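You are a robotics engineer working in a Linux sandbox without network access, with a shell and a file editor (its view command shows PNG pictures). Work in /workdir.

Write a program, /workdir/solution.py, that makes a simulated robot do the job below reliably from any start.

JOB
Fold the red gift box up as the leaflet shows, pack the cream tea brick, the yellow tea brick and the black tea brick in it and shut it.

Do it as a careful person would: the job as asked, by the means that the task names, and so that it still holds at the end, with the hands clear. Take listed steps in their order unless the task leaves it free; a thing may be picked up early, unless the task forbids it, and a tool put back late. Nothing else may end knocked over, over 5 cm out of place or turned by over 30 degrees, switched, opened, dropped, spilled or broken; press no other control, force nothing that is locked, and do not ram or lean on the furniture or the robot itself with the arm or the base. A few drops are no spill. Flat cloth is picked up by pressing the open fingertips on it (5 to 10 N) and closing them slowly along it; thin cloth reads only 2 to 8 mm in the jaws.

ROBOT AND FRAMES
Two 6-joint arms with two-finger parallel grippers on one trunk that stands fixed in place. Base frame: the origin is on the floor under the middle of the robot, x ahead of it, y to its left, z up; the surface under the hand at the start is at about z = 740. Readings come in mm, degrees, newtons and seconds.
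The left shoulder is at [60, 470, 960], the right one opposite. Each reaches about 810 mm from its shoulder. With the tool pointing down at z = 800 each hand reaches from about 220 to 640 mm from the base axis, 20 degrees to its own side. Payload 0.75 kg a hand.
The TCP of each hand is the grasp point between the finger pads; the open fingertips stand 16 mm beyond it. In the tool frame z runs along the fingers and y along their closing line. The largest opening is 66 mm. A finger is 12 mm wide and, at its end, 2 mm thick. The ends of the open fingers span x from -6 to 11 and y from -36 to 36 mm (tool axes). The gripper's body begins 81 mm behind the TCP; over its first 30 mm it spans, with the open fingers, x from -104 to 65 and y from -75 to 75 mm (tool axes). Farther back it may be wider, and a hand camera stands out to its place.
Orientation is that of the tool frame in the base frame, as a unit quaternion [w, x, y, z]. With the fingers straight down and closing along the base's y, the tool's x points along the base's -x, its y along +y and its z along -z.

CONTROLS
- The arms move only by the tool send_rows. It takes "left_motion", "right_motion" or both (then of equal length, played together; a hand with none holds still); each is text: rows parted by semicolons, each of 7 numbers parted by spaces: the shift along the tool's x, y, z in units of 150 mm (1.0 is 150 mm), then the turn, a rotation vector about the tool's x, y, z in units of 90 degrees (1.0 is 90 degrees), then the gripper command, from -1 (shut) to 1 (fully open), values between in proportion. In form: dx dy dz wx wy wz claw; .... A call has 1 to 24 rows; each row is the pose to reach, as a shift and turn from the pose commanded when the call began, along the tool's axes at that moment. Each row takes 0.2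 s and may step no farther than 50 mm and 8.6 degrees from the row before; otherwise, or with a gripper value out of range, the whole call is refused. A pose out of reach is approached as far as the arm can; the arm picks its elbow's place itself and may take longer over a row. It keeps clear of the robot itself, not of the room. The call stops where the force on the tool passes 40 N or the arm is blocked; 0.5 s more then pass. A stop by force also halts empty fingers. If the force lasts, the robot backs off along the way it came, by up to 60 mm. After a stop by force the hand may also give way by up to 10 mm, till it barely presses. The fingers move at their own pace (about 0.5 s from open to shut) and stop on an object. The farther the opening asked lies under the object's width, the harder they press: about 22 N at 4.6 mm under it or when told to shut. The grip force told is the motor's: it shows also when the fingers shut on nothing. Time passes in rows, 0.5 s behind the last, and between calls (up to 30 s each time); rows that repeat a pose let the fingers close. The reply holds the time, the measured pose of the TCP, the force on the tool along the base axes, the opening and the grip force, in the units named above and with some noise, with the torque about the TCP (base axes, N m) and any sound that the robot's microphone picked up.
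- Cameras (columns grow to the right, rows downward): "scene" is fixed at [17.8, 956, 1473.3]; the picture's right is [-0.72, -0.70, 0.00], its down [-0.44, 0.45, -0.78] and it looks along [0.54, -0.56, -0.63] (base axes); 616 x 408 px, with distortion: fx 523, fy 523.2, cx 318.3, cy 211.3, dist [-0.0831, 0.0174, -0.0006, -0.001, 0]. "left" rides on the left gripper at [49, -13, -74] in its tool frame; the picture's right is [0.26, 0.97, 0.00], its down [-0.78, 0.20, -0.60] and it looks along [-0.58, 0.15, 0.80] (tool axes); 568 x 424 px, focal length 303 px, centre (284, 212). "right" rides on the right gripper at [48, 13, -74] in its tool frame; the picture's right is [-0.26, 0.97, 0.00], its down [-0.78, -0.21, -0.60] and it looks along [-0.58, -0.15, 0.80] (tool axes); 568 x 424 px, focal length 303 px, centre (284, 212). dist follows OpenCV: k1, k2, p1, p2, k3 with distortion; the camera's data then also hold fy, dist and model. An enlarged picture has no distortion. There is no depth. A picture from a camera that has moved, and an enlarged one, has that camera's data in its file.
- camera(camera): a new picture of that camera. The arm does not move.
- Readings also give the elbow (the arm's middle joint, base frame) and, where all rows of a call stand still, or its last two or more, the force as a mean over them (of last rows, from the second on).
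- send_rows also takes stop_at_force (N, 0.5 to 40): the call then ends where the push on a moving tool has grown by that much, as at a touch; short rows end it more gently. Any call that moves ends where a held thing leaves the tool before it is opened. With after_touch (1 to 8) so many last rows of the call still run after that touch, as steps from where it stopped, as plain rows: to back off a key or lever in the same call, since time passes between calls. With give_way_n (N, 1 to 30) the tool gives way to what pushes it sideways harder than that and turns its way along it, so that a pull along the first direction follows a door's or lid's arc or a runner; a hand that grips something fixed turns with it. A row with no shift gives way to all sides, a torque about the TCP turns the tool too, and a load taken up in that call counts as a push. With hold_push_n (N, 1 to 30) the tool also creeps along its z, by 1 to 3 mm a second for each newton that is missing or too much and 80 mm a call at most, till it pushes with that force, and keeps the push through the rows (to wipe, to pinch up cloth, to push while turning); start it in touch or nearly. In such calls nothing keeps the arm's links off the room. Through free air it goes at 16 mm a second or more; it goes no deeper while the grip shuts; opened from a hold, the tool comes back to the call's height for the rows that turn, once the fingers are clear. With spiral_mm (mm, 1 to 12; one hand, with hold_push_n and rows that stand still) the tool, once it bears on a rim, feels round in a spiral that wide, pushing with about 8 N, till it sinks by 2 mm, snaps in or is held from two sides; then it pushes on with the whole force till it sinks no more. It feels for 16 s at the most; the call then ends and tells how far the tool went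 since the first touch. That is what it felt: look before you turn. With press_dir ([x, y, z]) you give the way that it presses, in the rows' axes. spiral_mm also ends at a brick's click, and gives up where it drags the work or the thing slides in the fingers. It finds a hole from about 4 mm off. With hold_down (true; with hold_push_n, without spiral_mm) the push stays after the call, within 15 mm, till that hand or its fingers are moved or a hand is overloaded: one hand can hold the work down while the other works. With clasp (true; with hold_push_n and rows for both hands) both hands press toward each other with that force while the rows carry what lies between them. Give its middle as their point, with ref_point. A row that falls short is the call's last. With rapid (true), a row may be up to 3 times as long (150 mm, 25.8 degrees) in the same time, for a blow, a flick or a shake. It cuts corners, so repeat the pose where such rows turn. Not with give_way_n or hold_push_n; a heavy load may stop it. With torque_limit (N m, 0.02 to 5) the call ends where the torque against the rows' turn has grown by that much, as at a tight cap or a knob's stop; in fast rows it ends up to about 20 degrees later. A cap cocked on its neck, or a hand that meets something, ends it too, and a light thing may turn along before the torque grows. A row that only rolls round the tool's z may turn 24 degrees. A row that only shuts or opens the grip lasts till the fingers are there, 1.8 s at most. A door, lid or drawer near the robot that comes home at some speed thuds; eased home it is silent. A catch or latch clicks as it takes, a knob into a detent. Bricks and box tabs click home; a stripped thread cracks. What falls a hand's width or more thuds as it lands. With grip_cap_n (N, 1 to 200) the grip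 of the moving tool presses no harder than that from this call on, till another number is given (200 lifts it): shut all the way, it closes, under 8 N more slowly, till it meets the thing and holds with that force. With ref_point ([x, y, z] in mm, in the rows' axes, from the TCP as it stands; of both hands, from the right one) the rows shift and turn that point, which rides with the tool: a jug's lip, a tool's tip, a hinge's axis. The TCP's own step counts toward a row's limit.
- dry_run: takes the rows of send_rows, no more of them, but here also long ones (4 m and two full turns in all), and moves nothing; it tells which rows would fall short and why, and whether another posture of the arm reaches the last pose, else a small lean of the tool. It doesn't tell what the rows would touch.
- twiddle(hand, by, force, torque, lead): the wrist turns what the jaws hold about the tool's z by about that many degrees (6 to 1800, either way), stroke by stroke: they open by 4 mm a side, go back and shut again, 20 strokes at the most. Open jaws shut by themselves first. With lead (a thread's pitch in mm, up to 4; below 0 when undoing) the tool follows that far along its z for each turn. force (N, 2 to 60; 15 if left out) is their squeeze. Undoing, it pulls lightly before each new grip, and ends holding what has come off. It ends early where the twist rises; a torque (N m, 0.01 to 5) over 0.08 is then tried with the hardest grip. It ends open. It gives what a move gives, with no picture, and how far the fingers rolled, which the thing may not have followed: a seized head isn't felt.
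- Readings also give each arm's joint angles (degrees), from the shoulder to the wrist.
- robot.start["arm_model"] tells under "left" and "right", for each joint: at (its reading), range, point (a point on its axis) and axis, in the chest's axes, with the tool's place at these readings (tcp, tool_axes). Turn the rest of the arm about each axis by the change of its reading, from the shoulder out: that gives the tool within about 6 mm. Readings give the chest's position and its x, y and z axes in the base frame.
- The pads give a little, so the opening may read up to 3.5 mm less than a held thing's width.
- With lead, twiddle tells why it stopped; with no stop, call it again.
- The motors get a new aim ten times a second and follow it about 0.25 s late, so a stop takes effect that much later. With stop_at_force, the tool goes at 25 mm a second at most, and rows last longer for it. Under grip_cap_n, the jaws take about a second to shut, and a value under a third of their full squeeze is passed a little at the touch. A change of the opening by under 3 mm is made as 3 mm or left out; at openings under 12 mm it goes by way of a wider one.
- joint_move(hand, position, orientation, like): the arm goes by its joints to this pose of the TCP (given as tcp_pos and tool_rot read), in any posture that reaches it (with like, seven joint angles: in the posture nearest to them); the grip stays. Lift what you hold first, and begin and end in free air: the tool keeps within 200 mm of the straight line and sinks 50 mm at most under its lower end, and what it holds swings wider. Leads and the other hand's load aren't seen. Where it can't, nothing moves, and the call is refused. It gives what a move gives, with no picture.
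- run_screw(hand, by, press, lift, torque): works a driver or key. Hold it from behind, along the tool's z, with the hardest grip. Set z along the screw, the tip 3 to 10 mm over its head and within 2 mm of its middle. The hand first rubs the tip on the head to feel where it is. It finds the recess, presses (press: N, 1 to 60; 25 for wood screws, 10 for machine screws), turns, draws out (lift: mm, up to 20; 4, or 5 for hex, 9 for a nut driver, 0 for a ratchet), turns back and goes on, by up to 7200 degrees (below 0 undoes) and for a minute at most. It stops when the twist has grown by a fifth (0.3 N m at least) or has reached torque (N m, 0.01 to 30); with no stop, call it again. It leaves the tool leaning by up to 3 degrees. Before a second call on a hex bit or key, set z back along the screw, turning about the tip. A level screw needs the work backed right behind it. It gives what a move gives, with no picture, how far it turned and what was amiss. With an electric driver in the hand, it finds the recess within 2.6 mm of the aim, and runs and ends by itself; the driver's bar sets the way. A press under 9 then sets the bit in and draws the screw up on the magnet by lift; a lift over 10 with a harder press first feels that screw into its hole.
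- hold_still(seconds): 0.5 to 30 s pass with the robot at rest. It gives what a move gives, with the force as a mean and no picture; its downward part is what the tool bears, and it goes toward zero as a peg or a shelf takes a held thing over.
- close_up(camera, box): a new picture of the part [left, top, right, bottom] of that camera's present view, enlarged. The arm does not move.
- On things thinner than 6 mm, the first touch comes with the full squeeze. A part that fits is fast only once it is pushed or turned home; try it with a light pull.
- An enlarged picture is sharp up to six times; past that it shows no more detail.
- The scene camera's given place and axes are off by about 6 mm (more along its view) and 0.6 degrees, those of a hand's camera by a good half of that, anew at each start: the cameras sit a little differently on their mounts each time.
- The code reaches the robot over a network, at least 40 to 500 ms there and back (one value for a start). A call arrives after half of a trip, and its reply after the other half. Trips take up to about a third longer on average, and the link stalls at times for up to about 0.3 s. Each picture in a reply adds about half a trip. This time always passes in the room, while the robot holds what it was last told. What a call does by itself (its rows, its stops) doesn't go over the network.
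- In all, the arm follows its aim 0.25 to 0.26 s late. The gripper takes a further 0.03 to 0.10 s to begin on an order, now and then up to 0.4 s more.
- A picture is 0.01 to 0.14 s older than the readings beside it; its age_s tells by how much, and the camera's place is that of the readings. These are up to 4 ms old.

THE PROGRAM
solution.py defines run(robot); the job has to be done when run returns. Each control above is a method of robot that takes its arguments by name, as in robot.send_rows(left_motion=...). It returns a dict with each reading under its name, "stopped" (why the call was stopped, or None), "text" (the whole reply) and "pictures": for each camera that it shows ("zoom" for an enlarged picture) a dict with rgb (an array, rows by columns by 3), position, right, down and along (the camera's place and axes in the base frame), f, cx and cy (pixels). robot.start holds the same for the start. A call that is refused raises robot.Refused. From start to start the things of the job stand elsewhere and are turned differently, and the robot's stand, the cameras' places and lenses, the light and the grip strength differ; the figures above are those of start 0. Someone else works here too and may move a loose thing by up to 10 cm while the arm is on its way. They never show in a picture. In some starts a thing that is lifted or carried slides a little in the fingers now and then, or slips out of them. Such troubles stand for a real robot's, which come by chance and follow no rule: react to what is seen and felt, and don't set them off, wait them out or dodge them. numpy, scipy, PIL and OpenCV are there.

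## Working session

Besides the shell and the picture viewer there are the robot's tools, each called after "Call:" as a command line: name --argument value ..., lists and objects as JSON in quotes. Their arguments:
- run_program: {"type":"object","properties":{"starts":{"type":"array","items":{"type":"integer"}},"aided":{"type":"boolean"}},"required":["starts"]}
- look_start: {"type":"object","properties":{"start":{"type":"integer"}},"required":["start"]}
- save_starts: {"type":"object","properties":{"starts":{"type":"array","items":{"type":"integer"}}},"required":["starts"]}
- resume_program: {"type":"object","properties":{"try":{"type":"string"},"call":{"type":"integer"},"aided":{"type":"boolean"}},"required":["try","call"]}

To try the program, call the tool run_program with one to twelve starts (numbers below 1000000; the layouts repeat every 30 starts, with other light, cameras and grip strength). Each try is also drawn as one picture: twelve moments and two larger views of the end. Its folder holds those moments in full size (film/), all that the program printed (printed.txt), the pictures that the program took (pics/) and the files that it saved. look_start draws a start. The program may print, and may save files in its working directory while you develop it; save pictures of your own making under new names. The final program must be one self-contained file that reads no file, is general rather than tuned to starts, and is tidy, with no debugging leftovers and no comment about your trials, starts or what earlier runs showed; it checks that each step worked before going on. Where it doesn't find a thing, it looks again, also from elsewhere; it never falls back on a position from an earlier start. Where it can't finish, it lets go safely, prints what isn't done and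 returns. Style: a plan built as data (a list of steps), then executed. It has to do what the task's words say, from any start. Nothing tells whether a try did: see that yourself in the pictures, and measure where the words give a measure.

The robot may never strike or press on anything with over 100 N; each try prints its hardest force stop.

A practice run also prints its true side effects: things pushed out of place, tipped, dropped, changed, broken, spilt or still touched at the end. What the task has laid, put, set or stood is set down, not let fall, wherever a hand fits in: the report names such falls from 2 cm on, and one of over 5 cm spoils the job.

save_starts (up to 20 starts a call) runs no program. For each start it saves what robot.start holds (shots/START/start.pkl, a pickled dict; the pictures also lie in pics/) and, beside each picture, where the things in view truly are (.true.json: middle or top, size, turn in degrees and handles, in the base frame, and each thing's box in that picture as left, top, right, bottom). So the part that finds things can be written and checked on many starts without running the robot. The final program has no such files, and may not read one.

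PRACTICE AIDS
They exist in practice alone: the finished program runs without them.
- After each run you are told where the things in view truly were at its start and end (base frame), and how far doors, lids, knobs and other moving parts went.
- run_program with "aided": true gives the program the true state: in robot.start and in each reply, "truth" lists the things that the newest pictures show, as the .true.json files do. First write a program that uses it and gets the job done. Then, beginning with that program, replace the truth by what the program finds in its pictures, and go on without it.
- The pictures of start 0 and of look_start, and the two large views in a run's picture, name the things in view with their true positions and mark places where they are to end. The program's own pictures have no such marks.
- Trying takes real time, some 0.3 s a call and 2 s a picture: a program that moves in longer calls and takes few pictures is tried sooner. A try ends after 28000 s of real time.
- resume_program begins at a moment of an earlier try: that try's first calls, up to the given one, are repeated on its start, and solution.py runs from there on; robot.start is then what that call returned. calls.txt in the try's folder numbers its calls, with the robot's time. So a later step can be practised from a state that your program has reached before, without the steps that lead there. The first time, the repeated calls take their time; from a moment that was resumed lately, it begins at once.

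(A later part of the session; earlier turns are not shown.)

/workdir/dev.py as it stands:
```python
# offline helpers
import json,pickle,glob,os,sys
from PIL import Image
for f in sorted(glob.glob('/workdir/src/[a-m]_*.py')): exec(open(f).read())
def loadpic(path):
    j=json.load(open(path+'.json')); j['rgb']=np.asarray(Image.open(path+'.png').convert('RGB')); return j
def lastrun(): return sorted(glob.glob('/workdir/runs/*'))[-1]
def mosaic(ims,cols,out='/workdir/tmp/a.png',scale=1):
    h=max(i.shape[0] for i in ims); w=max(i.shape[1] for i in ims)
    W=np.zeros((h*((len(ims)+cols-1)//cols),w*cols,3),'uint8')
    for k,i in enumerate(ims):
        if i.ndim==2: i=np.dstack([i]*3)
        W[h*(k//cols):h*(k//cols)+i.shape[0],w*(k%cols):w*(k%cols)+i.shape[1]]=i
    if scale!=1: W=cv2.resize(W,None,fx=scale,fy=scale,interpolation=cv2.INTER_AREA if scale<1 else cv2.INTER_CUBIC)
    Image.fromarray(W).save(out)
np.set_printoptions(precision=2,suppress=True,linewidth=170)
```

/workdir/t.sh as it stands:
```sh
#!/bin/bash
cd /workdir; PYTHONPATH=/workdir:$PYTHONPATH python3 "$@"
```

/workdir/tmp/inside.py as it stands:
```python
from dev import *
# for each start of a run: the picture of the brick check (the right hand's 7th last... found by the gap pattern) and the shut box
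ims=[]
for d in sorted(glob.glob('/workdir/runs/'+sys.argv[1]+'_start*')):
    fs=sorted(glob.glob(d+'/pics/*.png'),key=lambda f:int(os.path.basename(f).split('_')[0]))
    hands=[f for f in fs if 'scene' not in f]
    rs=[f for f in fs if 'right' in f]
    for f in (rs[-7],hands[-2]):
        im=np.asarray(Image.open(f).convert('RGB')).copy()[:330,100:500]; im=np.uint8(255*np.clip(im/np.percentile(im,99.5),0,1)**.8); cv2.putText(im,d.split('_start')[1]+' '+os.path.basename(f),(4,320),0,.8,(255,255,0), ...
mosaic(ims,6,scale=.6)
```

Call:
run_program --starts '[105,85,65,66,67,68,69,70,71,73]'

```text
start 105: the program ran to its end; ended at 1760 s after 975 calls; force stops 0; side effects: none; picture: runs/126_start105/film.png
truly, at the start (base frame, mm): red gift box middle [490.0, 232.0, 741.0], turned 3.0 degrees; tea brick middle [452.0, -171.0, 749.0], turned 63.0 degrees; red gift box inside top [490.0, 233.0, 743.0], turned 3.0 degrees; tea brick middle [274.0, 18.0, 749.0], turned -127.0 degrees; tea brick middle [379.0, -55.0, 749.0], turned 67.0 degrees; red gift box left side middle [366.0, 226.0, 741.0], turned to 0.0 degrees (shut 90.0, open 0.0); red gift box left front ear middle [370.0, 139.0, 741.0], turned to -0.0 degrees (shut 90.0, open 0.0); red gift box left back ear middle [362.0, 309.0, 741.0], turned to 0.0 degrees (shut 90.0, open 0.0); red gift box front wall middle [494.0, 147.0, 741.0], turned to -0.0 degrees (shut 90.0, open 0.0); red gift box back wall middle [486.0, 316.0, 741.0], turned to -0.0 degrees (shut 90.0, open 0.0); red gift box inner wall middle [496.0, 96.0, 741.0], turned to -0.0 degrees (shut 90.0, open 0.0); red gift box wall top middle [495.0, 122.0, 741.0], turned to -0.0 degrees (shut 90.0, open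 0.0); red gift box left lid wing middle [369.0, 392.0, 741.0], turned to 0.0 degrees (shut 90.0, open 0.0); red gift box lid middle [482.0, 395.0, 741.0], turned to -0.0 degrees (shut 90.0, open 0.0); red gift box right side middle [614.0, 237.0, 741.0], turned to 0.0 degrees (shut 90.0, open 0.0); red gift box right front ear middle [618.0, 151.0, 741.0], turned to -0.0 degrees (shut 90.0, open 0.0)
truly, at the end (base frame, mm): red gift box middle [403.0, -79.0, 741.0], turned 3.0 degrees; red gift box wall top middle [406.0, -137.0, 786.0], turned to 92.4 degrees (shut 90.0, open 0.0); red gift box left lid wing middle [306.0, -79.0, 770.0], turned to 92.3 degrees (shut 90.0, open 0.0); red gift box left side middle [302.0, -84.0, 764.0], turned to 91.1 degrees (shut 90.0, open 0.0); red gift box lid flap middle [405.0, -129.0, 768.0], turned to 86.5 degrees (shut 90.0, open 0.0); red gift box front wall middle [406.0, -141.0, 764.0], turned to 89.4 degrees (shut 90.0, open 0.0); red gift box inner wall middle [405.0, -133.0, 764.0], turned to 86.7 degrees (shut 90.0, open 0.0); red gift box lid middle [402.0, -72.0, 786.0], turned to 93.0 degrees (shut 90.0, open 0.0); red gift box back wall middle [399.0, -16.0, 764.0], turned to 87.2 degrees (shut 90.0, open 0.0); red gift box right side middle [503.0, -74.0, 764.0], turned to 91.6 degrees (shut 90.0, open 0.0); lid core middle [305.0, -530.0, 758.0], turned -84.0 degrees
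truly, parts that move: red gift box left side turns from 90 (shut) to 0 (open) degrees: 0 at the start, -1.7 to 159.5 on the way, 91.1 at the end; red gift box left front ear turns from 90 (shut) to 0 (open) degrees: -0 at the start, -73.8 to 135.9 on the way, 89.6 at the end; red gift box left back ear turns from 90 (shut) to 0 (open) degrees: 0 at the start, -73.8 to 172 on the way, 89.4 at the end; red gift box front wall turns from 90 (shut) to 0 (open) degrees: -0 at the start, -0 to 91.4 on the way, 89.4 at the end; red gift box back wall turns from 90 (shut) to 0 (open) degrees: -0 at the start, -2.5 to 90.7 on the way, 87.2 at the end; red gift box inner wall turns from 90 (shut) to 0 (open) degrees: -0 at the start, -0 to 109.9 on the way, 86.7 at the end; red gift box wall top turns from 90 (shut) to 0 (open) degrees: -0 at the start, -0 to 98.9 on the way, 92.4 at the end; red gift box left lid wing turns from 90 (shut) to 0 (open) degrees: 0 at the start, 0 to 172 on the way, 92.3 at the end
The box is folded, packed and shut.

start 85: the program ran to its end; ended at 1668 s after 1010 calls; force stops 0; side effects: none; picture: runs/126_start85/film.png
truly, at the start (base frame, mm): red gift box middle [328.0, 130.0, 741.0], turned -111.0 degrees; tea brick middle [369.0, -88.0, 749.0], turned 145.0 degrees; red gift box inside top [330.0, 130.0, 743.0], turned -111.0 degrees; tea brick middle [454.0, -206.0, 749.0], turned -6.0 degrees; tea brick middle [579.0, -27.0, 749.0], turned 153.0 degrees; red gift box right back ear middle [361.0, -16.0, 741.0], turned to 0.0 degrees (shut 90.0, open 0.0); red gift box back wall middle [407.0, 100.0, 741.0], turned to -0.0 degrees (shut 90.0, open 0.0); red gift box front wall middle [249.0, 161.0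, 741.0], turned to -0.0 degrees (shut 90.0, open 0.0); red gift box right lid wing middle [442.0, -36.0, 741.0], turned to 0.0 degrees (shut 90.0, open 0.0); red gift box right side middle [283.0, 14.0, 741.0], turned to 0.0 degrees (shut 90.0, open 0.0); red gift box wall top middle [225.0, 170.0, 741.0], turned to -0.0 degrees (shut 90.0, open 0.0); red gift box left side middle [373.0, 246.0, 741.0], turned to 0.0 degrees (shut 90.0, open 0.0); red gift box inner wall middle [202.0, 179.0, 741.0], turned to -0.0 degrees (shut 90.0, open 0.0); red gift box right front ear middle [202.0, 46.0, 741.0], turned to -0.0 degrees (shut 90.0, open 0.0); red gift box left back ear middle [451.0, 215.0, 741.0], turned to 0.0 degrees (shut 90.0, open 0.0); red gift box left front ear middle [292.0, 277.0, 741.0], turned to -0.0 degrees (shut 90.0, open 0.0)
truly, at the end (base frame, mm): red gift box middle [403.0, -78.0, 741.0], turned 2.0 degrees; red gift box wall top middle [405.0, -137.0, 787.0], turned to 88.8 degrees (shut 90.0, open 0.0); red gift box left lid wing middle [306.0, -77.0, 770.0], turned to 88.8 degrees (shut 90.0, open 0.0); red gift box left side middle [302.0, -82.0, 764.0], turned to 91.0 degrees (shut 90.0, open 0.0); red gift box lid flap middle [405.0, -128.0, 768.0], turned to 86.5 degrees (shut 90.0, open 0.0); red gift box front wall middle [405.0, -140.0, 764.0], turned to 89.3 degrees (shut 90.0, open 0.0); red gift box inner wall middle [405.0, -133.0, 765.0], turned to 90.3 degrees (shut 90.0, open 0.0); red gift box lid middle [403.0, -71.0, 786.0], turned to 93.0 degrees (shut 90.0, open 0.0); red gift box back wall middle [401.0, -16.0, 764.0], turned to 87.2 degrees (shut 90.0, open 0.0); red gift box right side middle [504.0, -75.0,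 764.0], turned to 91.1 degrees (shut 90.0, open 0.0); leaflet middle [736.0, 532.0, 873.0], turned -89.0 degrees
truly, parts that move: red gift box right back ear turns from 90 (shut) to 0 (open) degrees: 0 at the start, -69.2 to 172 on the way, 89.4 at the end; red gift box back wall turns from 90 (shut) to 0 (open) degrees: -0 at the start, -1.2 to 90.7 on the way, 87.2 at the end; red gift box front wall turns from 90 (shut) to 0 (open) degrees: -0 at the start, -0 to 90.9 on the way, 89.3 at the end; red gift box right lid wing turns from 90 (shut) to 0 (open) degrees: 0 at the start, 0 to 172 on the way, 89.4 at the end; red gift box right side turns from 90 (shut) to 0 (open) degrees: 0 at the start, -0.6 to 158.1 on the way, 91.1 at the end; red gift box wall top turns from 90 (shut) to 0 (open) degrees: -0 at the start, -0 to 98.9 on the way, 88.8 at the end; red gift box left side turns from 90 (shut) to 0 (open) degrees: 0 at the start, -1.6 to 159.1 on the way, 91 at the end; red gift box inner wall turns from 90 (shut) to 0 (open) degrees: -0 at the start, -0 to 110 on the way, 90.3 at the end
The box is folded, packed and shut.

start 65: the program ran to its end; ended at 1760 s after 1011 calls; force stops 0; side effects: none; picture: runs/126_start65/film.png
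truly, at the start (base frame, mm): red gift box middle [376.0, 238.0, 741.0], turned -142.0 degrees; tea brick middle [429.0, -98.0, 749.0], turned 118.0 degrees; red gift box inside top [377.0, 237.0, 743.0], turned -142.0 degrees; tea brick middle [350.0, -234.0, 749.0], turned -53.0 degrees; tea brick middle [566.0, -131.0, 749.0], turned -164.0 degrees; red gift box back wall middle [428.0, 172.0, 741.0], turned to -0.0 degrees (shut 90.0, open 0.0); red gift box right side middle [278.0, 162.0, 741.0], turned to 0.0 degrees (shut 90.0, open 0.0); red gift box front wall middle [324.0, 305.0, 741.0], turned to -0.0 degrees (shut 90.0, open 0.0); red gift box right back ear middle [330.0, 96.0, 741.0], turned to 0.0 degrees (shut 90.0, open 0.0); red gift box wall top middle [308.0, 325.0, 741.0], turned to -0.0 degrees (shut 90.0, open 0.0); red gift box right front ear middle [225.0, 230.0, 741.0], turned to -0.0 degrees (shut 90.0, open 0.0); red gift box lid middle [477.0, 110.0, 741.0], turned to -0.0 degrees (shut 90.0, open 0.0); red gift box left side middle [474.0, 315.0, 741.0], turned to 0.0 degrees (shut 90.0, open 0.0); red gift box inner wall middle [292.0, 345.0, 741.0], turned to -0.0 degrees (shut 90.0, open 0.0); red gift box left back ear middle [525.0, 249.0, 741.0], turned to 0.0 degrees (shut 90.0, open 0.0); red gift box right lid wing middle [389.0, 38.0, 741.0], turned to 0.0 degrees (shut 90.0, open 0.0)
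truly, at the end (base frame, mm): red gift box middle [404.0, -76.0, 741.0], turned 1.0 degrees; red gift box wall top middle [406.0, -134.0, 787.0], turned to 87.6 degrees (shut 90.0, open 0.0); red gift box left lid wing middle [307.0, -74.0, 770.0], turned to 88.9 degrees (shut 90.0, open 0.0); red gift box left side middle [303.0, -78.0, 764.0], turned to 90.3 degrees (shut 90.0, open 0.0); red gift box lid flap middle [406.0, -126.0, 768.0], turned to 86.6 degrees (shut 90.0, open 0.0); red gift box front wall middle [406.0, -138.0, 764.0], turned to 89.3 degrees (shut 90.0, open 0.0); red gift box inner wall middle [406.0, -130.0, 765.0], turned to 91.5 degrees (shut 90.0, open 0.0); red gift box lid middle [404.0, -69.0, 786.0], turned to 92.9 degrees (shut 90.0, open 0.0); red gift box back wall middle [403.0, -13.0, 764.0], turned to 87.2 degrees (shut 90.0, open 0.0); red gift box right side middle [505.0, -73.0, 764.0], turned to 91.1 degrees (shut 90.0, open 0.0)
truly, parts that move: red gift box back wall turns from 90 (shut) to 0 (open) degrees: -0 at the start, -4 to 91 on the way, 87.2 at the end; red gift box right side turns from 90 (shut) to 0 (open) degrees: 0 at the start, -1.5 to 158.3 on the way, 91.1 at the end; red gift box front wall turns from 90 (shut) to 0 (open) degrees: -0 at the start, -0 to 90.6 on the way, 89.3 at the end; red gift box right back ear turns from 90 (shut) to 0 (open) degrees: 0 at the start, -69.6 to 172 on the way, 89.4 at the end; red gift box wall top turns from 90 (shut) to 0 (open) degrees: -0 at the start, -0 to 98.5 on the way, 87.6 at the end; red gift box right front ear turns from 90 (shut) to 0 (open) degrees: -0 at the start, -69.6 to 135.1 on the way, 89.6 at the end; red gift box lid turns from 90 (shut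) to 0 (open) degrees: -0 at the start, -0 to 92.9 on the way, 92.9 at the end; red gift box left side turns from 90 (shut) to 0 (open) degrees: 0 at the start, -0.7 to 158.5 on the way, 90.3 at the end
The box is folded, packed and shut.

start 66: the program ran to its end; ended at 1727 s after 1034 calls; force stops 0; side effects: none; picture: runs/126_start66/film.png
truly, at the start (base frame, mm): red gift box middle [385.0, 167.0, 741.0], turned -95.0 degrees; tea brick middle [596.0, -43.0, 749.0], turned -177.0 degrees; red gift box inside top [387.0, 167.0, 743.0], turned -95.0 degrees; tea brick middle [402.0, -241.0, 749.0], turned -75.0 degrees; tea brick middle [617.0, -207.0, 749.0], turned -83.0 degrees; red gift box front wall middle [301.0, 174.0, 741.0], turned to -0.0 degrees (shut 90.0, open 0.0); red gift box back wall middle [469.0, 159.0, 741.0], turned to -0.0 degrees (shut 90.0, open 0.0); red gift box wall top middle [276.0, 177.0, 741.0], turned to -0.0 degrees (shut 90.0, open 0.0); red gift box left side middle [397.0, 290.0, 741.0], turned to 0.0 degrees (shut 90.0, open 0.0); red gift box inner wall middle [250.0, 179.0, 741.0], turned to -0.0 degrees (shut 90.0, open 0.0); red gift box left front ear middle [310.0, 298.0, 741.0], turned to -0.0 degrees (shut 90.0, open 0.0); red gift box left back ear middle [480.0, 282.0, 741.0], turned to 0.0 degrees (shut 90.0, open 0.0); red gift box right side middle [374.0, 43.0, 741.0], turned to 0.0 degrees (shut 90.0, open 0.0); red gift box right front ear middle [287.0, 51.0, 741.0], turned to -0.0 degrees (shut 90.0, open 0.0); red gift box right back ear middle [457.0, 36.0, 741.0], turned to 0.0 degrees (shut 90.0, open 0.0); red gift box lid middle [548.0, 152.0, 741.0], turned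 to -0.0 degrees (shut 90.0, open 0.0)
truly, at the end (base frame, mm): red gift box middle [407.0, -81.0, 741.0], turned 2.0 degrees; red gift box wall top middle [408.0, -139.0, 787.0], turned to 89.6 degrees (shut 90.0, open 0.0); red gift box left lid wing middle [309.0, -79.0, 770.0], turned to 88.2 degrees (shut 90.0, open 0.0); red gift box left side middle [305.0, -84.0, 764.0], turned to 90.3 degrees (shut 90.0, open 0.0); red gift box lid flap middle [408.0, -131.0, 768.0], turned to 86.5 degrees (shut 90.0, open 0.0); red gift box front wall middle [408.0, -143.0, 764.0], turned to 89.3 degrees (shut 90.0, open 0.0); red gift box inner wall middle [408.0, -135.0, 764.0], turned to 89.5 degrees (shut 90.0, open 0.0); red gift box lid middle [407.0, -74.0, 786.0], turned to 92.9 degrees (shut 90.0, open 0.0); red gift box back wall middle [405.0, -18.0, 764.0], turned to 87.2 degrees (shut 90.0, open 0.0); red gift box right side middle [508.0, -78.0, 764.0], turned to 90.6 degrees (shut 90.0, open 0.0)
truly, parts that move: red gift box front wall turns from 90 (shut) to 0 (open) degrees: -0 at the start, -0 to 91.1 on the way, 89.3 at the end; red gift box back wall turns from 90 (shut) to 0 (open) degrees: -0 at the start, -1.6 to 90.6 on the way, 87.2 at the end; red gift box wall top turns from 90 (shut) to 0 (open) degrees: -0 at the start, -0 to 98.8 on the way, 89.6 at the end; red gift box left side turns from 90 (shut) to 0 (open) degrees: 0 at the start, -0.5 to 159.1 on the way, 90.3 at the end; red gift box inner wall turns from 90 (shut) to 0 (open) degrees: -0 at the start, -0 to 109.5 on the way, 89.5 at the end; red gift box left front ear turns from 90 (shut) to 0 (open) degrees: -0 at the start, -71.7 to 136.4 on the way, 89.6 at the end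; red gift box left back ear turns from 90 (shut) to 0 (open) degrees: 0 at the start, -71.7 to 172 on the way, 89.4 at the end; red gift box right side turns from 90 (shut) to 0 (open) degrees: 0 at the start, -0.2 to 158.1 on the way, 90.6 at the end
The box is folded, packed and shut.

start 67: the program ran to its end; ended at 1610 s after 982 calls; force stops 0; side effects: none; picture: runs/126_start67/film.png
truly, at the start (base frame, mm): red gift box middle [448.0, 174.0, 741.0], turned 41.0 degrees; tea brick middle [308.0, -1.0, 749.0], turned 122.0 degrees; red gift box inside top [447.0, 175.0, 743.0], turned 41.0 degrees; tea brick middle [486.0, -309.0, 749.0], turned 35.0 degrees; tea brick middle [477.0, -77.0, 749.0], turned -100.0 degrees; red gift box left back ear middle [299.0, 156.0, 741.0], turned to 0.0 degrees (shut 90.0, open 0.0); red gift box left side middle [354.0, 92.0, 741.0], turned to 0.0 degrees (shut 90.0, open 0.0); red gift box left lid wing middle [253.0, 224.0, 741.0], turned to 0.0 degrees (shut 90.0, open 0.0); red gift box left front ear middle [411.0, 27.0, 741.0], turned to -0.0 degrees (shut 90.0, open 0.0); red gift box back wall middle [392.0, 237.0, 741.0], turned to -0.0 degrees (shut 90.0, open 0.0); red gift box lid middle [341.0, 297.0, 741.0], turned to -0.0 degrees (shut 90.0, open 0.0); red gift box front wall middle [503.0, 110.0, 741.0], turned to -0.0 degrees (shut 90.0, open 0.0); red gift box wall top middle [520.0, 91.0, 741.0], turned to -0.0 degrees (shut 90.0, open 0.0); red gift box inner wall middle [537.0, 72.0, 741.0], turned to -0.0 degrees (shut 90.0, open 0.0); red gift box lid flap middle [292.0, 353.0, 741.0], turned to 0.0 degrees (shut 90.0, open 0.0); red gift box right back ear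 middle [486.0, 318.0, 741.0], turned to 0.0 degrees (shut 90.0, open 0.0)
truly, at the end (base frame, mm): red gift box middle [398.0, -75.0, 741.0], turned 1.0 degrees; red gift box wall top middle [400.0, -133.0, 787.0], turned to 87.3 degrees (shut 90.0, open 0.0); red gift box left lid wing middle [301.0, -72.0, 769.0], turned to 88.6 degrees (shut 90.0, open 0.0); red gift box left side middle [297.0, -77.0, 764.0], turned to 90.6 degrees (shut 90.0, open 0.0); red gift box front wall middle [400.0, -137.0, 764.0], turned to 89.3 degrees (shut 90.0, open 0.0); red gift box lid flap middle [399.0, -125.0, 767.0], turned to 86.2 degrees (shut 90.0, open 0.0); red gift box inner wall middle [399.0, -130.0, 765.0], turned to 91.8 degrees (shut 90.0, open 0.0); red gift box lid middle [398.0, -68.0, 786.0], turned to 93.3 degrees (shut 90.0, open 0.0); red gift box back wall middle [397.0, -12.0, 764.0], turned to 87.2 degrees (shut 90.0, open 0.0); red gift box right side middle [499.0, -73.0, 764.0], turned to 90.8 degrees (shut 90.0, open 0.0); leaflet middle [746.0, 488.0, 873.0], turned -93.0 degrees
truly, parts that move: red gift box left back ear turns from 90 (shut) to 0 (open) degrees: 0 at the start, -71.1 to 172 on the way, 89.4 at the end; red gift box left side turns from 90 (shut) to 0 (open) degrees: 0 at the start, -1.2 to 159.4 on the way, 90.6 at the end; red gift box left lid wing turns from 90 (shut) to 0 (open) degrees: 0 at the start, 0 to 172 on the way, 88.6 at the end; red gift box left front ear turns from 90 (shut) to 0 (open) degrees: -0 at the start, -71.2 to 136.8 on the way, 89.6 at the end; red gift box back wall turns from 90 (shut) to 0 (open) degrees: -0 at the start, -2 to 90.7 on the way, 87.2 at the end; red gift box lid turns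 from 90 (shut) to 0 (open) degrees: -0 at the start, -0 to 93.3 on the way, 93.3 at the end; red gift box front wall turns from 90 (shut) to 0 (open) degrees: -0 at the start, -0 to 90.6 on the way, 89.3 at the end; red gift box wall top turns from 90 (shut) to 0 (open) degrees: -0 at the start, -0 to 98.1 on the way, 87.3 at the end
The box is folded, packed and shut.

start 68: the program ran to its end; ended at 1775 s after 992 calls; force stops 0; side effects: none; picture: runs/126_start68/film.png
truly, at the start (base frame, mm): red gift box middle [295.0, 180.0, 741.0], turned -66.0 degrees; tea brick middle [309.0, -5.0, 749.0], turned -71.0 degrees; red gift box inside top [296.0, 180.0, 743.0], turned -66.0 degrees; tea brick middle [379.0, -166.0, 749.0], turned 155.0 degrees; tea brick middle [477.0, 2.0, 749.0], turned -142.0 degrees; red gift box left lid wing middle [400.0, 351.0, 741.0], turned to 0.0 degrees (shut 90.0, open 0.0); red gift box lid middle [444.0, 246.0, 741.0], turned to -0.0 degrees (shut 90.0, open 0.0); red gift box lid flap middle [512.0, 277.0, 741.0], turned to 0.0 degrees (shut 90.0, open 0.0); red gift box left back ear middle [320.0, 327.0, 741.0], turned to 0.0 degrees (shut 90.0, open 0.0); red gift box back wall middle [372.0, 214.0, 741.0], turned to -0.0 degrees (shut 90.0, open 0.0); red gift box right lid wing middle [493.0, 144.0, 741.0], turned to 0.0 degrees (shut 90.0, open 0.0); red gift box left side middle [244.0, 293.0, 741.0], turned to 0.0 degrees (shut 90.0, open 0.0); red gift box right back ear middle [422.0, 101.0, 741.0], turned to 0.0 degrees (shut 90.0, open 0.0); red gift box right front ear middle [266.0, 31.0, 741.0], turned to -0.0 degrees (shut 90.0, open 0.0); red gift box right side middle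 [345.0, 66.0, 741.0], turned to 0.0 degrees (shut 90.0, open 0.0); red gift box front wall middle [218.0, 145.0, 741.0], turned to -0.0 degrees (shut 90.0, open 0.0)
truly, at the end (base frame, mm): red gift box middle [402.0, -75.0, 741.0], turned 0.0 degrees; red gift box wall top middle [402.0, -134.0, 787.0], turned to 89.2 degrees (shut 90.0, open 0.0); red gift box left lid wing middle [304.0, -70.0, 770.0], turned to 88.6 degrees (shut 90.0, open 0.0); red gift box left side middle [300.0, -75.0, 764.0], turned to 90.1 degrees (shut 90.0, open 0.0); red gift box lid flap middle [402.0, -125.0, 768.0], turned to 86.5 degrees (shut 90.0, open 0.0); red gift box front wall middle [402.0, -137.0, 764.0], turned to 89.3 degrees (shut 90.0, open 0.0); red gift box inner wall middle [402.0, -130.0, 765.0], turned to 89.9 degrees (shut 90.0, open 0.0); red gift box lid middle [402.0, -68.0, 786.0], turned to 93.0 degrees (shut 90.0, open 0.0); red gift box back wall middle [402.0, -12.0, 764.0], turned to 87.2 degrees (shut 90.0, open 0.0); red gift box right side middle [503.0, -75.0, 764.0], turned to 90.8 degrees (shut 90.0, open 0.0); leaflet middle [728.0, 520.0, 873.0], turned -83.0 degrees
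truly, parts that move: red gift box left lid wing turns from 90 (shut) to 0 (open) degrees: 0 at the start, 0 to 172 on the way, 88.6 at the end; red gift box lid turns from 90 (shut) to 0 (open) degrees: -0 at the start, -0 to 93 on the way, 93 at the end; red gift box lid flap turns from 90 (shut) to 0 (open) degrees: 0 at the start, 0 to 100.5 on the way, 86.5 at the end; red gift box left back ear turns from 90 (shut) to 0 (open) degrees: 0 at the start, -71 to 172 on the way, 89.4 at the end; red gift box back wall turns from 90 (shut) to 0 (open) degrees: -0 at the start, -1.2 to 90.7 on the way, 87.2 at the end; red gift box right lid wing turns from 90 (shut) to 0 (open) degrees: 0 at the start, 0 to 172 on the way, 92.3 at the end; red gift box left side turns from 90 (shut) to 0 (open) degrees: 0 at the start, -2 to 158.8 on the way, 90.1 at the end; red gift box right back ear turns from 90 (shut) to 0 (open) degrees: 0 at the start, -52.2 to 172 on the way, 89.4 at the end
The box is folded, packed and shut.

start 69: the program ran to its end; ended at 1670 s after 1061 calls; force stops 0; side effects: none; picture: runs/126_start69/film.png
truly, at the start (base frame, mm): red gift box middle [430.0, 183.0, 741.0], turned 19.0 degrees; tea brick middle [387.0, -118.0, 749.0], turned 88.0 degrees; red gift box inside top [429.0, 184.0, 743.0], turned 19.0 degrees; tea brick middle [345.0, -304.0, 749.0], turned 76.0 degrees; tea brick middle [482.0, -110.0, 749.0], turned 178.0 degrees; red gift box left side middle [312.0, 143.0, 741.0], turned to 0.0 degrees (shut 90.0, open 0.0); red gift box left front ear middle [340.0, 61.0, 741.0], turned to -0.0 degrees (shut 90.0, open 0.0); red gift box left back ear middle [285.0, 222.0, 741.0], turned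 to 0.0 degrees (shut 90.0, open 0.0); red gift box front wall middle [457.0, 103.0, 741.0], turned to -0.0 degrees (shut 90.0, open 0.0); red gift box wall top middle [465.0, 79.0, 741.0], turned to -0.0 degrees (shut 90.0, open 0.0); red gift box inner wall middle [473.0, 55.0, 741.0], turned to -0.0 degrees (shut 90.0, open 0.0); red gift box back wall middle [403.0, 263.0, 741.0], turned to -0.0 degrees (shut 90.0, open 0.0); red gift box left lid wing middle [269.0, 303.0, 741.0], turned to 0.0 degrees (shut 90.0, open 0.0); red gift box lid middle [377.0, 337.0, 741.0], turned to -0.0 degrees (shut 90.0, open 0.0); red gift box right side middle [547.0, 223.0, 741.0], turned to 0.0 degrees (shut 90.0, open 0.0); red gift box right front ear middle [575.0, 141.0, 741.0], turned to -0.0 degrees (shut 90.0, open 0.0)
truly, at the end (base frame, mm): red gift box middle [409.0, -76.0, 741.0], turned -1.0 degrees; red gift box wall top middle [408.0, -135.0, 787.0], turned to 86.6 degrees (shut 90.0, open 0.0); red gift box left lid wing middle [311.0, -71.0, 770.0], turned to 88.6 degrees (shut 90.0, open 0.0); red gift box left side middle [307.0, -75.0, 764.0], turned to 90.4 degrees (shut 90.0, open 0.0); red gift box lid flap middle [408.0, -126.0, 768.0], turned to 86.6 degrees (shut 90.0, open 0.0); red gift box front wall middle [408.0, -138.0, 764.0], turned to 89.3 degrees (shut 90.0, open 0.0); red gift box inner wall middle [408.0, -131.0, 765.0], turned to 92.4 degrees (shut 90.0, open 0.0); red gift box lid middle [409.0, -69.0, 786.0], turned to 92.9 degrees (shut 90.0, open 0.0); red gift box back wall middle [409.0, -13.0, 764.0], turned to 87.2 degrees (shut 90.0, open 0.0); red gift box right side middle [510.0, -77.0, 764.0], turned to 91.1 degrees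 (shut 90.0, open 0.0); leaflet middle [727.0, 494.0, 873.0], turned -87.0 degrees
truly, parts that move: red gift box left side turns from 90 (shut) to 0 (open) degrees: 0 at the start, -1.5 to 159.2 on the way, 90.4 at the end; red gift box left front ear turns from 90 (shut) to 0 (open) degrees: -0 at the start, -72.6 to 135.8 on the way, 89.6 at the end; red gift box left back ear turns from 90 (shut) to 0 (open) degrees: 0 at the start, -72.6 to 172 on the way, 89.4 at the end; red gift box front wall turns from 90 (shut) to 0 (open) degrees: -0 at the start, -0.1 to 90.6 on the way, 89.3 at the end; red gift box wall top turns from 90 (shut) to 0 (open) degrees: -0 at the start, -0 to 98.7 on the way, 86.6 at the end; red gift box inner wall turns from 90 (shut) to 0 (open) degrees: -0 at the start, -0 to 109.8 on the way, 92.4 at the end; red gift box back wall turns from 90 (shut) to 0 (open) degrees: -0 at the start, -1.4 to 91 on the way, 87.2 at the end; red gift box left lid wing turns from 90 (shut) to 0 (open) degrees: 0 at the start, 0 to 172 on the way, 88.6 at the end
The box is folded, packed and shut.

start 70: the program ran to its end; ended at 1928 s after 1152 calls; force stops 0; side effects: none; picture: runs/126_start70/film.png
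truly, at the start (base frame, mm): red gift box middle [475.0, 286.0, 741.0], turned -21.0 degrees; tea brick middle [319.0, -174.0, 749.0], turned 16.0 degrees; red gift box inside top [475.0, 287.0, 743.0], turned -21.0 degrees; tea brick middle [393.0, -5.0, 749.0], turned -107.0 degrees; tea brick middle [562.0, 37.0, 749.0], turned 72.0 degrees; red gift box left front ear middle [328.0, 249.0, 741.0], turned to -0.0 degrees (shut 90.0, open 0.0); red gift box left side middle [358.0, 330.0, 741.0], turned to 0.0 degrees (shut 90.0, open 0.0); red gift box front wall middle [445.0, 207.0, 741.0], turned to -0.0 degrees (shut 90.0, open 0.0); red gift box wall top middle [436.0, 183.0, 741.0], turned to -0.0 degrees (shut 90.0, open 0.0); red gift box inner wall middle [427.0, 159.0, 741.0], turned to -0.0 degrees (shut 90.0, open 0.0); red gift box left back ear middle [388.0, 408.0, 741.0], turned to 0.0 degrees (shut 90.0, open 0.0); red gift box back wall middle [504.0, 365.0, 741.0], turned to -0.0 degrees (shut 90.0, open 0.0); red gift box left lid wing middle [427.0, 481.0, 741.0], turned to 0.0 degrees (shut 90.0, open 0.0); red gift box right front ear middle [560.0, 161.0, 741.0], turned to -0.0 degrees (shut 90.0, open 0.0); red gift box right side middle [591.0, 242.0, 741.0], turned to 0.0 degrees (shut 90.0, open 0.0); red gift box lid middle [532.0, 438.0, 741.0], turned to -0.0 degrees (shut 90.0, open 0.0)
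truly, at the end (base frame, mm): red gift box inside top [398.0, -72.0, 743.0], turned 1.0 degrees; red gift box wall top middle [400.0, -132.0, 787.0], turned to 89.0 degrees (shut 90.0, open 0.0); red gift box left lid wing middle [301.0, -71.0, 768.0], turned to 88.2 degrees (shut 90.0, open 0.0); red gift box left side middle [297.0, -76.0, 764.0], turned to 90.1 degrees (shut 90.0, open 0.0); red gift box front wall middle [400.0, -136.0, 764.0], turned to 89.3 degrees (shut 90.0, open 0.0); red gift box inner wall middle [400.0, -129.0, 765.0], turned to 90.1 degrees (shut 90.0, open 0.0); red gift box lid flap middle [400.0, -124.0, 764.0], turned to 84.9 degrees (shut 90.0, open 0.0); red gift box lid middle [398.0, -67.0, 784.0], turned to 94.7 degrees (shut 90.0, open 0.0); red gift box back wall middle [397.0, -11.0, 764.0], turned to 87.3 degrees (shut 90.0, open 0.0); red gift box right side middle [499.0, -71.0, 764.0], turned to 90.9 degrees (shut 90.0, open 0.0); lid core middle [355.0, -530.0, 758.0], turned -84.0 degrees
truly, parts that move: red gift box left front ear turns from 90 (shut) to 0 (open) degrees: -0 at the start, -73.7 to 135.8 on the way, 89.6 at the end; red gift box left side turns from 90 (shut) to 0 (open) degrees: 0 at the start, -1.6 to 159.5 on the way, 90.1 at the end; red gift box front wall turns from 90 (shut) to 0 (open) degrees: -0 at the start, -0 to 90.9 on the way, 89.3 at the end; red gift box wall top turns from 90 (shut) to 0 (open) degrees: -0 at the start, -0 to 98.6 on the way, 89 at the end; red gift box inner wall turns from 90 (shut) to 0 (open) degrees: -0 at the start, -0 to 109.9 on the way, 90.1 at the end; red gift box left back ear turns from 90 (shut) to 0 (open) degrees: 0 at the start, -73.7 to 172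 on the way, 89.4 at the end; red gift box back wall turns from 90 (shut) to 0 (open) degrees: -0 at the start, -1.4 to 90.7 on the way, 87.3 at the end; red gift box left lid wing turns from 90 (shut) to 0 (open) degrees: 0 at the start, 0 to 172 on the way, 88.2 at the end
lay the third brick aside: the right hand does not hold what it should (opening 0 mm)
fold the left wing up: the check shows it not done
fold the right wing up: the check shows it not done
The box is folded, packed and shut.

start 71: the program ran to its end; ended at 1618 s after 1051 calls; force stops 0; side effects: none; picture: runs/126_start71/film.png
truly, at the start (base frame, mm): red gift box middle [417.0, 331.0, 741.0], turned 42.0 degrees; tea brick middle [552.0, -136.0, 749.0], turned -27.0 degrees; red gift box inside top [416.0, 333.0, 743.0], turned 42.0 degrees; tea brick middle [336.0, -166.0, 749.0], turned -5.0 degrees; tea brick middle [421.0, 11.0, 749.0], turned -129.0 degrees; red gift box front wall middle [474.0, 269.0, 741.0], turned to -0.0 degrees (shut 90.0, open 0.0); red gift box back wall middle [361.0, 394.0, 741.0], turned to -0.0 degrees (shut 90.0, open 0.0); red gift box left side middle [325.0, 248.0, 741.0], turned to 0.0 degrees (shut 90.0, open 0.0); red gift box wall top middle [491.0, 250.0, 741.0], turned to -0.0 degrees (shut 90.0, open 0.0); red gift box left back ear middle [269.0, 310.0, 741.0], turned to 0.0 degrees (shut 90.0, open 0.0); red gift box left front ear middle [384.0, 184.0, 741.0], turned to -0.0 degrees (shut 90.0, open 0.0); red gift box inner wall middle [508.0, 231.0, 741.0], turned to -0.0 degrees (shut 90.0, open 0.0); red gift box right side middle [509.0, 415.0, 741.0], turned to 0.0 degrees (shut 90.0, open 0.0);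 red gift box lid middle [308.0, 452.0, 741.0], turned to -0.0 degrees (shut 90.0, open 0.0); red gift box right back ear middle [453.0, 476.0, 741.0], turned to 0.0 degrees (shut 90.0, open 0.0); red gift box right front ear middle [568.0, 350.0, 741.0], turned to -0.0 degrees (shut 90.0, open 0.0)
truly, at the end (base frame, mm): red gift box middle [406.0, -77.0, 741.0], turned 4.0 degrees; red gift box wall top middle [409.0, -136.0, 787.0], turned to 89.8 degrees (shut 90.0, open 0.0); red gift box left lid wing middle [309.0, -79.0, 770.0], turned to 92.2 degrees (shut 90.0, open 0.0); red gift box left side middle [304.0, -84.0, 764.0], turned to 89.2 degrees (shut 90.0, open 0.0); red gift box lid flap middle [409.0, -127.0, 768.0], turned to 86.6 degrees (shut 90.0, open 0.0); red gift box front wall middle [409.0, -139.0, 764.0], turned to 89.3 degrees (shut 90.0, open 0.0); red gift box inner wall middle [409.0, -132.0, 764.0], turned to 89.3 degrees (shut 90.0, open 0.0); red gift box lid middle [405.0, -70.0, 786.0], turned to 92.9 degrees (shut 90.0, open 0.0); red gift box back wall middle [402.0, -15.0, 764.0], turned to 87.2 degrees (shut 90.0, open 0.0); red gift box right side middle [507.0, -71.0, 764.0], turned to 90.2 degrees (shut 90.0, open 0.0)
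truly, parts that move: red gift box front wall turns from 90 (shut) to 0 (open) degrees: -0 at the start, -0 to 91.3 on the way, 89.3 at the end; red gift box back wall turns from 90 (shut) to 0 (open) degrees: -0 at the start, -2 to 90.7 on the way, 87.2 at the end; red gift box left side turns from 90 (shut) to 0 (open) degrees: 0 at the start, -0.7 to 159.5 on the way, 89.2 at the end; red gift box wall top turns from 90 (shut) to 0 (open) degrees: -0 at the start, -0 to 98.3 on the way, 89.8 at the end; red gift box left back ear turns from 90 (shut) to 0 (open) degrees: 0 at the start, -73.2 to 172 on the way, 89.3 at the end; red gift box left front ear turns from 90 (shut) to 0 (open) degrees: -0 at the start, -73.3 to 135.9 on the way, 89.6 at the end; red gift box inner wall turns from 90 (shut) to 0 (open) degrees: -0 at the start, -0 to 110.8 on the way, 89.3 at the end; red gift box right side turns from 90 (shut) to 0 (open) degrees: 0 at the start, -1.7 to 153.7 on the way, 90.2 at the end
The box is folded, packed and shut.

start 73: the program ran to its end; ended at 2677 s after 1707 calls; force stops 1, the hardest at 40 N; side effects: none; picture: runs/126_start73/film.png
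truly, at the start (base frame, mm): red gift box middle [295.0, 214.0, 741.0], turned 11.0 degrees; tea brick middle [382.0, -250.0, 749.0], turned -97.0 degrees; red gift box inside top [295.0, 216.0, 743.0], turned 11.0 degrees; tea brick middle [337.0, -158.0, 749.0], turned -96.0 degrees; tea brick middle [402.0, 14.0, 749.0], turned 14.0 degrees; red gift box right side middle [417.0, 238.0, 741.0], turned to 0.0 degrees (shut 90.0, open 0.0); red gift box right front ear middle [433.0, 152.0, 741.0], turned to -0.0 degrees (shut 90.0, open 0.0); red gift box front wall middle [311.0, 132.0, 741.0], turned to -0.0 degrees (shut 90.0, open 0.0); red gift box wall top middle [316.0, 106.0, 741.0], turned to -0.0 degrees (shut 90.0, open 0.0); red gift box inner wall middle [321.0, 81.0, 741.0], turned to -0.0 degrees (shut 90.0, open 0.0); red gift box right back ear middle [401.0, 320.0, 741.0], turned to 0.0 degrees (shut 90.0, open 0.0); red gift box back wall middle [280.0, 297.0, 741.0], turned to -0.0 degrees (shut 90.0, open 0.0); red gift box left side middle [173.0, 191.0, 741.0], turned to 0.0 degrees (shut 90.0, open 0.0); red gift box right lid wing middle [376.0, 399.0, 741.0], turned to 0.0 degrees (shut 90.0, open 0.0); red gift box left front ear middle [190.0, 106.0, 741.0], turned to -0.0 degrees (shut 90.0, open 0.0); red gift box lid middle [265.0, 375.0, 741.0], turned to -0.0 degrees (shut 90.0, open 0.0)
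truly, at the end (base frame, mm): red gift box middle [403.0, -62.0, 741.0], turned -1.0 degrees; tea brick middle [347.0, -60.0, 752.0], turned -180.0 degrees; red gift box inside top [403.0, -60.0, 743.0], turned -1.0 degrees; tea brick middle [402.0, -91.0, 776.0], turned 179.0 degrees; tea brick middle [337.0, -279.0, 749.0], turned 0.0 degrees; red gift box left lid wing middle [307.0, 58.0, 826.0], turned to 89.5 degrees (shut 90.0, open 0.0); red gift box lid flap middle [404.0, 96.0, 878.0], turned to 52.0 degrees (shut 90.0, open 0.0); red gift box lid middle [404.0, 69.0, 815.0], turned to 18.1 degrees (shut 90.0, open 0.0); red gift box left back ear middle [327.0, -7.0, 764.0], turned to 100.4 degrees (shut 90.0, open 0.0); red gift box left side middle [302.0, -61.0, 764.0], turned to 90.6 degrees (shut 90.0, open 0.0); red gift box back wall middle [404.0, 18.0, 755.0], turned to 36.6 degrees (shut 90.0, open 0.0); red gift box right lid wing middle [500.0, 56.0, 826.0], turned to 94.2 degrees (shut 90.0, open 0.0); red gift box wall top middle [402.0, -120.0, 786.0], turned to 91.2 degrees (shut 90.0, open 0.0); red gift box inner wall middle [402.0, -116.0, 764.0], turned to 87.9 degrees (shut 90.0, open 0.0); red gift box right back ear middle [479.0, -9.0, 763.0], turned to 100.6 degrees (shut 90.0, open 0.0); red gift box right side middle [504.0, -63.0, 764.0], turned to 91.4 degrees (shut 90.0, open 0.0)
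truly, parts that move: red gift box right side turns from 90 (shut) to 0 (open) degrees: 0 at the start, -0.2 to 158.2 on the way, 91.4 at the end; red gift box right front ear turns from 90 (shut) to 0 (open) degrees: -0 at the start, -68.4 to 135.2 on the way, 89.6 at the end; red gift box front wall turns from 90 (shut) to 0 (open) degrees: -0 at the start, -0.1 to 90.8 on the way, 89.3 at the end; red gift box wall top turns from 90 (shut) to 0 (open) degrees: -0 at the start, -0 to 98.6 on the way, 91.2 at the end; red gift box inner wall turns from 90 (shut) to 0 (open) degrees: -0 at the start, -0 to 109.8 on the way, 87.9 at the end; red gift box right back ear turns from 90 (shut) to 0 (open) degrees: 0 at the start, -68.3 to 172 on the way, 100.6 at the end; red gift box back wall turns from 90 (shut) to 0 (open) degrees: -0 at the start, -1.9 to 82.1 on the way, 36.6 at the end; red gift box left side turns from 90 (shut) to 0 (open) degrees: 0 at the start, -1.7 to 157.8 on the way, 90.6 at the end
calibrate the arms at the work place: the left hand does not hold what it should (opening 21 mm)
fold the flap up: stopped in row 1 (right hand): the force on the tool passed its limit at 40 N (the readings are from after the stop); the commanded pose is now the measured one
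pack the yellow brick: the yellow brick is nowhere in sight
pack the yellow brick: the yellow brick is nowhere in sight
pack the yellow brick: the yellow brick is nowhere in sight
pack the yellow brick: the yellow brick is nowhere in sight
pack the yellow brick: the yellow brick is nowhere in sight
pack the yellow brick: the yellow brick is nowhere in sight
Not done: pack the yellow brick; pack the black brick; check the bricks; tuck the lid in; press the lid flush
```

```bash
cd /workdir; ./t.sh tmp/inside.py 126; cp tmp/a.png tmp/inside_126.png; ls runs/126_start73/pics | grep -v json | sort -n | awk -F_ '$1>900' | tr '\n' ' ' | cut -c1-1500
```

```text
904_right.png 921_left.png 924_left.png 928_right.png 931_right.png 936_right.png 948_left.png 951_left.png 955_right.png 958_right.png 961_left.png 968_right.png 982_left.png 985_left.png 989_right.png 992_right.png 996_left.png 1003_right.png 1018_left.png 1021_left.png 1025_right.png 1028_right.png 1031_right.png 1035_left.png 1049_left.png 1052_left.png 1056_right.png 1059_right.png 1065_right.png 1070_right.png 1071_right.png 1076_right.png 1082_right.png 1087_right.png 1088_right.png 1093_right.png 1100_right.png 1104_right.png 1108_right.png 1112_right.png 1116_right.png 1120_right.png 1124_right.png 1128_right.png 1133_right.png 1137_right.png 1141_right.png 1145_right.png 1149_right.png 1153_right.png 1157_right.png 1161_right.png 1165_right.png 1170_right.png 1174_right.png 1178_right.png 1183_right.png 1187_right.png 1191_right.png 1195_right.png 1202_left.png 1205_left.png 1209_right.png 1212_right.png 1216_right.png 1220_right.png 1224_right.png 1228_right.png 1232_right.png 1236_right.png 1241_right.png 1245_right.png 1250_right.png 1254_right.png 1258_right.png 1262_right.png 1266_right.png 1270_right.png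 1274_right.png 1278_right.png 1282_right.png 1286_right.png 1290_right.png 1294_right.png 1299_right.png 1303_right.png 1307_right.png 1311_right.png 1319_left.png 1322_left.png 1326_right.png 1329_right.png 1333_right.png 1337_right.png 1341_right.png 1345_right.png 1349_right.png 1353_right.png 1357_right.png 1361_right.png 1366_right.png 1370_right.png 1374
```

View /workdir/tmp/inside_126.png

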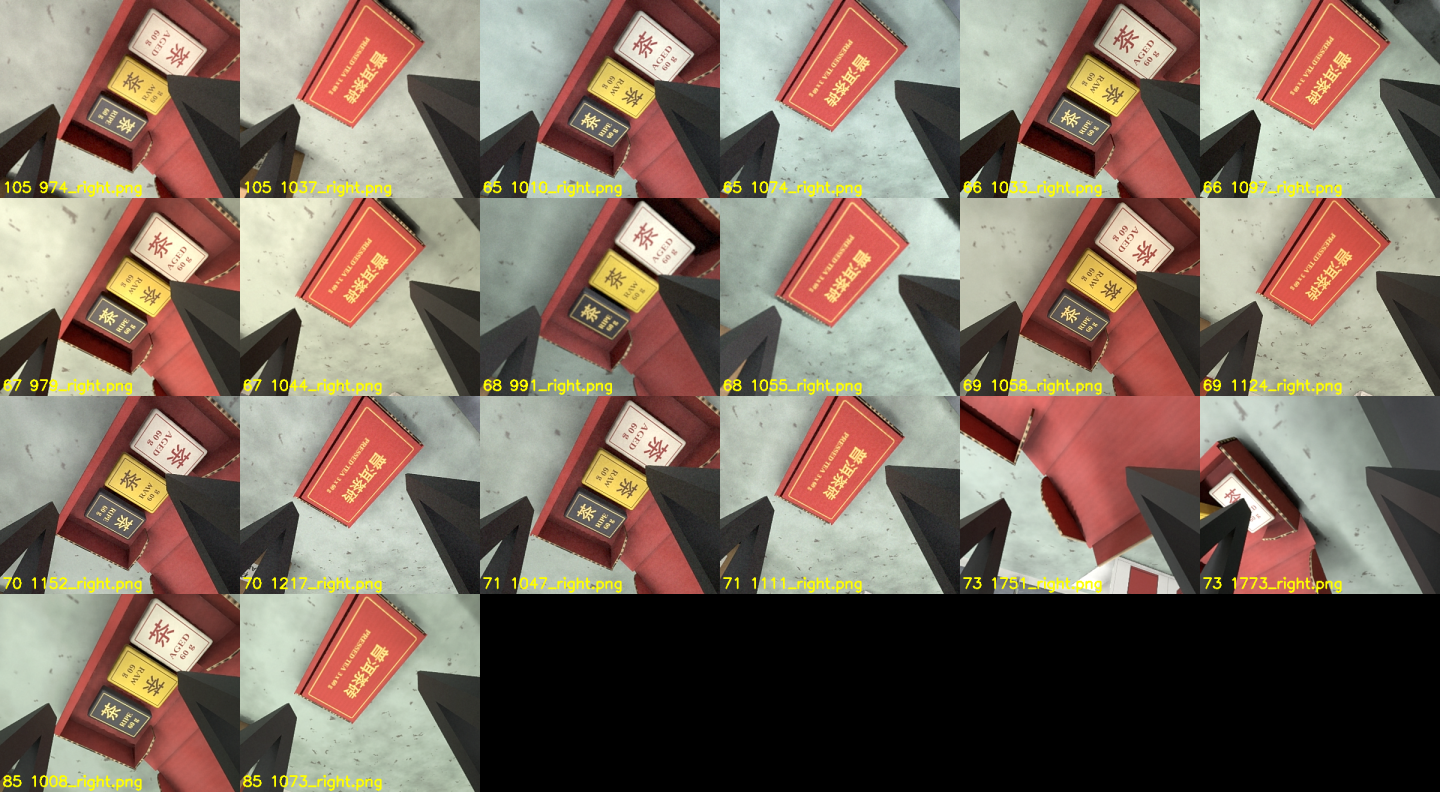

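```bash
cd /workdir && cat tmp/m1.py; ./t.sh tmp/m1.py 126.73 1070 1071 1076 1082 1087 1088 1093 1100 1108; cat src/d_fit.py | sed -n '/brick/,$p' | tail -110
```

```text
from dev import *
d=sorted(glob.glob('/workdir/runs/'+sys.argv[1].replace('.','_start')+'*'))[0]
ims=[]
for n in sys.argv[2:]:
    for f in sorted(glob.glob(d+'/pics/%s_*.png'%n)):
        im=np.asarray(Image.open(f).convert('RGB')).copy(); cv2.putText(im,os.path.basename(f),(4,18),0,.6,(255,255,0),2); ims.append(im)
mosaic(ims,min(len(ims),2 if len(ims)<5 else 3),scale=1 if len(ims)<5 else .8)
# ---------------------------------------------------------------- the bricks in pictures

BRICK = np.array([44.0, 76.0, 18.0])
PRINT_FIT = 0.65
PRINT_STROKES = [(2.5, -10, -21, 10, -21), (2.5, -4.3, -23.5, -4.3, -18.5), (2.5, 4.3, -23.5, 4.3, -18.5),
                 (2.5, 0, -18.5, -10, -12), (2.5, 0, -18.5, 10, -12), (2.3, -7, -10.3, 7, -10.3), (2.5, 0, -14, 0, -3),
                 (2.3, -4.5, -7.3, -8.5, -3.8), (2.3, 4.5, -7.3, 8.5, -3.8)]


def make_print(fine=8, radius=44):
    """The ink on a brick's top (a frame, the sign for tea, two lines of words) and the top's area; `fine` pixels to the mm."""
    ink = np.zeros((2 * radius * fine + 1,) * 2, np.float32)

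    def pixel(x, y):
        return round((x + radius) * fine), round((y + radius) * fine)

    cv2.rectangle(ink, pixel(-18.5, -34.5), pixel(18.5, 34.5), 1.0, fine)
    for width, *ends in PRINT_STROKES:
        cv2.line(ink, pixel(*ends[:2]), pixel(*ends[2:]), 1.0, round(width * fine))
    cv2.rectangle(ink, pixel(-12, 7.5), pixel(12, 14), 0.42, -1)
    cv2.rectangle(ink, pixel(-8.3, 18), pixel(8.3, 24.5), 0.38, -1)
    face = cv2.rectangle(np.zeros_like(ink), pixel(-21, -37), pixel(21, 37), 1.0, -1)
    ink = cv2.GaussianBlur(ink, (0, 0), fine)
    return (ink - ink[face > 0].mean()) * face, face


PRINT, PRINT_AREA = make_print()
FACE = np.stack(np.meshgrid(np.arange(-20.0, 21), np.arange(-36.0, 37), [0.0]), -1)[:, :, 0]
FACE_INK = View.sample(PRINT, 8 * (FACE[..., :2] + 44))


def turned(pattern, yaw):
    """A pattern of the print, turned and brought to 1 pixel to the mm."""
    turn = spin(2, -yaw)[:2, :2] * 8
    return cv2.warpAffine(pattern, np.c_[turn, 8 * 44 - turn @ [44, 44]], (89, 89),
                          flags=cv2.INTER_LINEAR | cv2.WARP_INVERSE_MAP)


def print_fit(ink, shown, place):
    """How closely the ink on a brick's top at this place (x, y, yaw) follows the print; 1 is best."""
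    pixels = apply(flat(*place), FACE)[..., :2]
    seen = View.sample(shown, pixels) > 0.99
    if seen.mean() < 0.4:
        return 0.0
    found, wanted = (values[seen] - values[seen].mean() for values in (View.sample(ink, pixels), FACE_INK))
    return float(found @ wanted / (np.linalg.norm(found) * np.linalg.norm(wanted) + 1e-9) * seen.mean() ** 0.3)


def is_yellow(colour, shown, place):
    """Dark ink on yellow paper hardly shows in blue light, whatever the glare and the exposure."""
    pixels = apply(flat(*place), FACE)[..., :2]
    seen = View.sample(shown, pixels) > 0.99
    _, green, blue = (FACE_INK[seen].mean() - FACE_INK[seen]) @ View.sample(colour, pixels)[seen]
    return bool(blue < 0.58 * green)


def likely_places(ink, count=5):
    """The places (x, y, yaw) of a map of ink that are most like the print."""
    fits, yaws = -np.inf, 0
    for half in range(0, 180, 5):
        area = turned(PRINT_AREA, half)
        total, squares = (cv2.matchTemplate(values, area, cv2.TM_CCORR) for values in (ink, ink * ink))
        spread = np.sqrt(np.maximum(squares - total ** 2 / area.sum(), 0) + 3)
        for yaw in (half, half + 180):
            fit = cv2.matchTemplate(ink, turned(PRINT, yaw), cv2.TM_CCORR) / spread
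            fits, yaws = np.maximum(fit, fits), np.where(fit > fits, yaw, yaws)
    for _ in range(count):
        x, y = cv2.minMaxLoc(fits)[3]
        cv2.circle(fits, (x, y), 25, -1e9, -1)
        yield np.array([x + 44, y + 44, yaws[y, x]])


def ink_maps(light):
    """Maps of dark strokes and of light ones, which blur into broad patches; each with the bricks that are printed so."""
    def strokes(image, width):
        disc = cv2.getStructuringElement(cv2.MORPH_ELLIPSE, (width, width))
        return cv2.GaussianBlur(np.sqrt(cv2.morphologyEx(image, cv2.MORPH_TOPHAT, disc) + 0.02), (0, 0), 0.9)

    fine = cv2.GaussianBlur(light, (0, 0), 0.7) - cv2.GaussianBlur(light, (0, 0), 3)
    return (strokes(-light, 9), ("cream", "yellow")), (strokes(light, 21) + 0.15 * np.tanh(10 * fine), ("black", "black"))


def spot_bricks(view, camera, plane, radius):
    """The pose of each colour's brick, for those that lie on a plane within a radius of its origin."""
    pixels, shown = view.chart(camera, plane @ shift(BRICK[2] * UP), radius + 44, 1.0)
    colour, shown = view.sample(view.smooth, pixels), np.float32(shown)
    light, hits, found = cv2.GaussianBlur(np.log(colour[..., 1] + 12), (0, 0), 0.6), [], {}
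    steps = np.vstack([np.zeros(3), np.diag([0.5, 0.5, 1]), -np.diag([0.5, 0.5, 1])])
    for ink, names in ink_maps(light):
        for place in likely_places((ink - cv2.blur(ink, (41, 41))) * shown):
            for _ in range(8):
                place = max(place + steps, key=partial(print_fit, ink, shown))
            fit = print_fit(ink, shown, place)
            if fit > PRINT_FIT:
                hits.append((fit, names[is_yellow(colour, shown, place)], *(place - [radius + 44, radius + 44, 0])))
    for _, name, *place in sorted(hits, reverse=True):
        T = plane @ flat(*place)
        if all(np.linalg.norm((T - better)[:2, 3]) > 40 for better in found.values()):
            found.setdefault(name, T)
    return found
```

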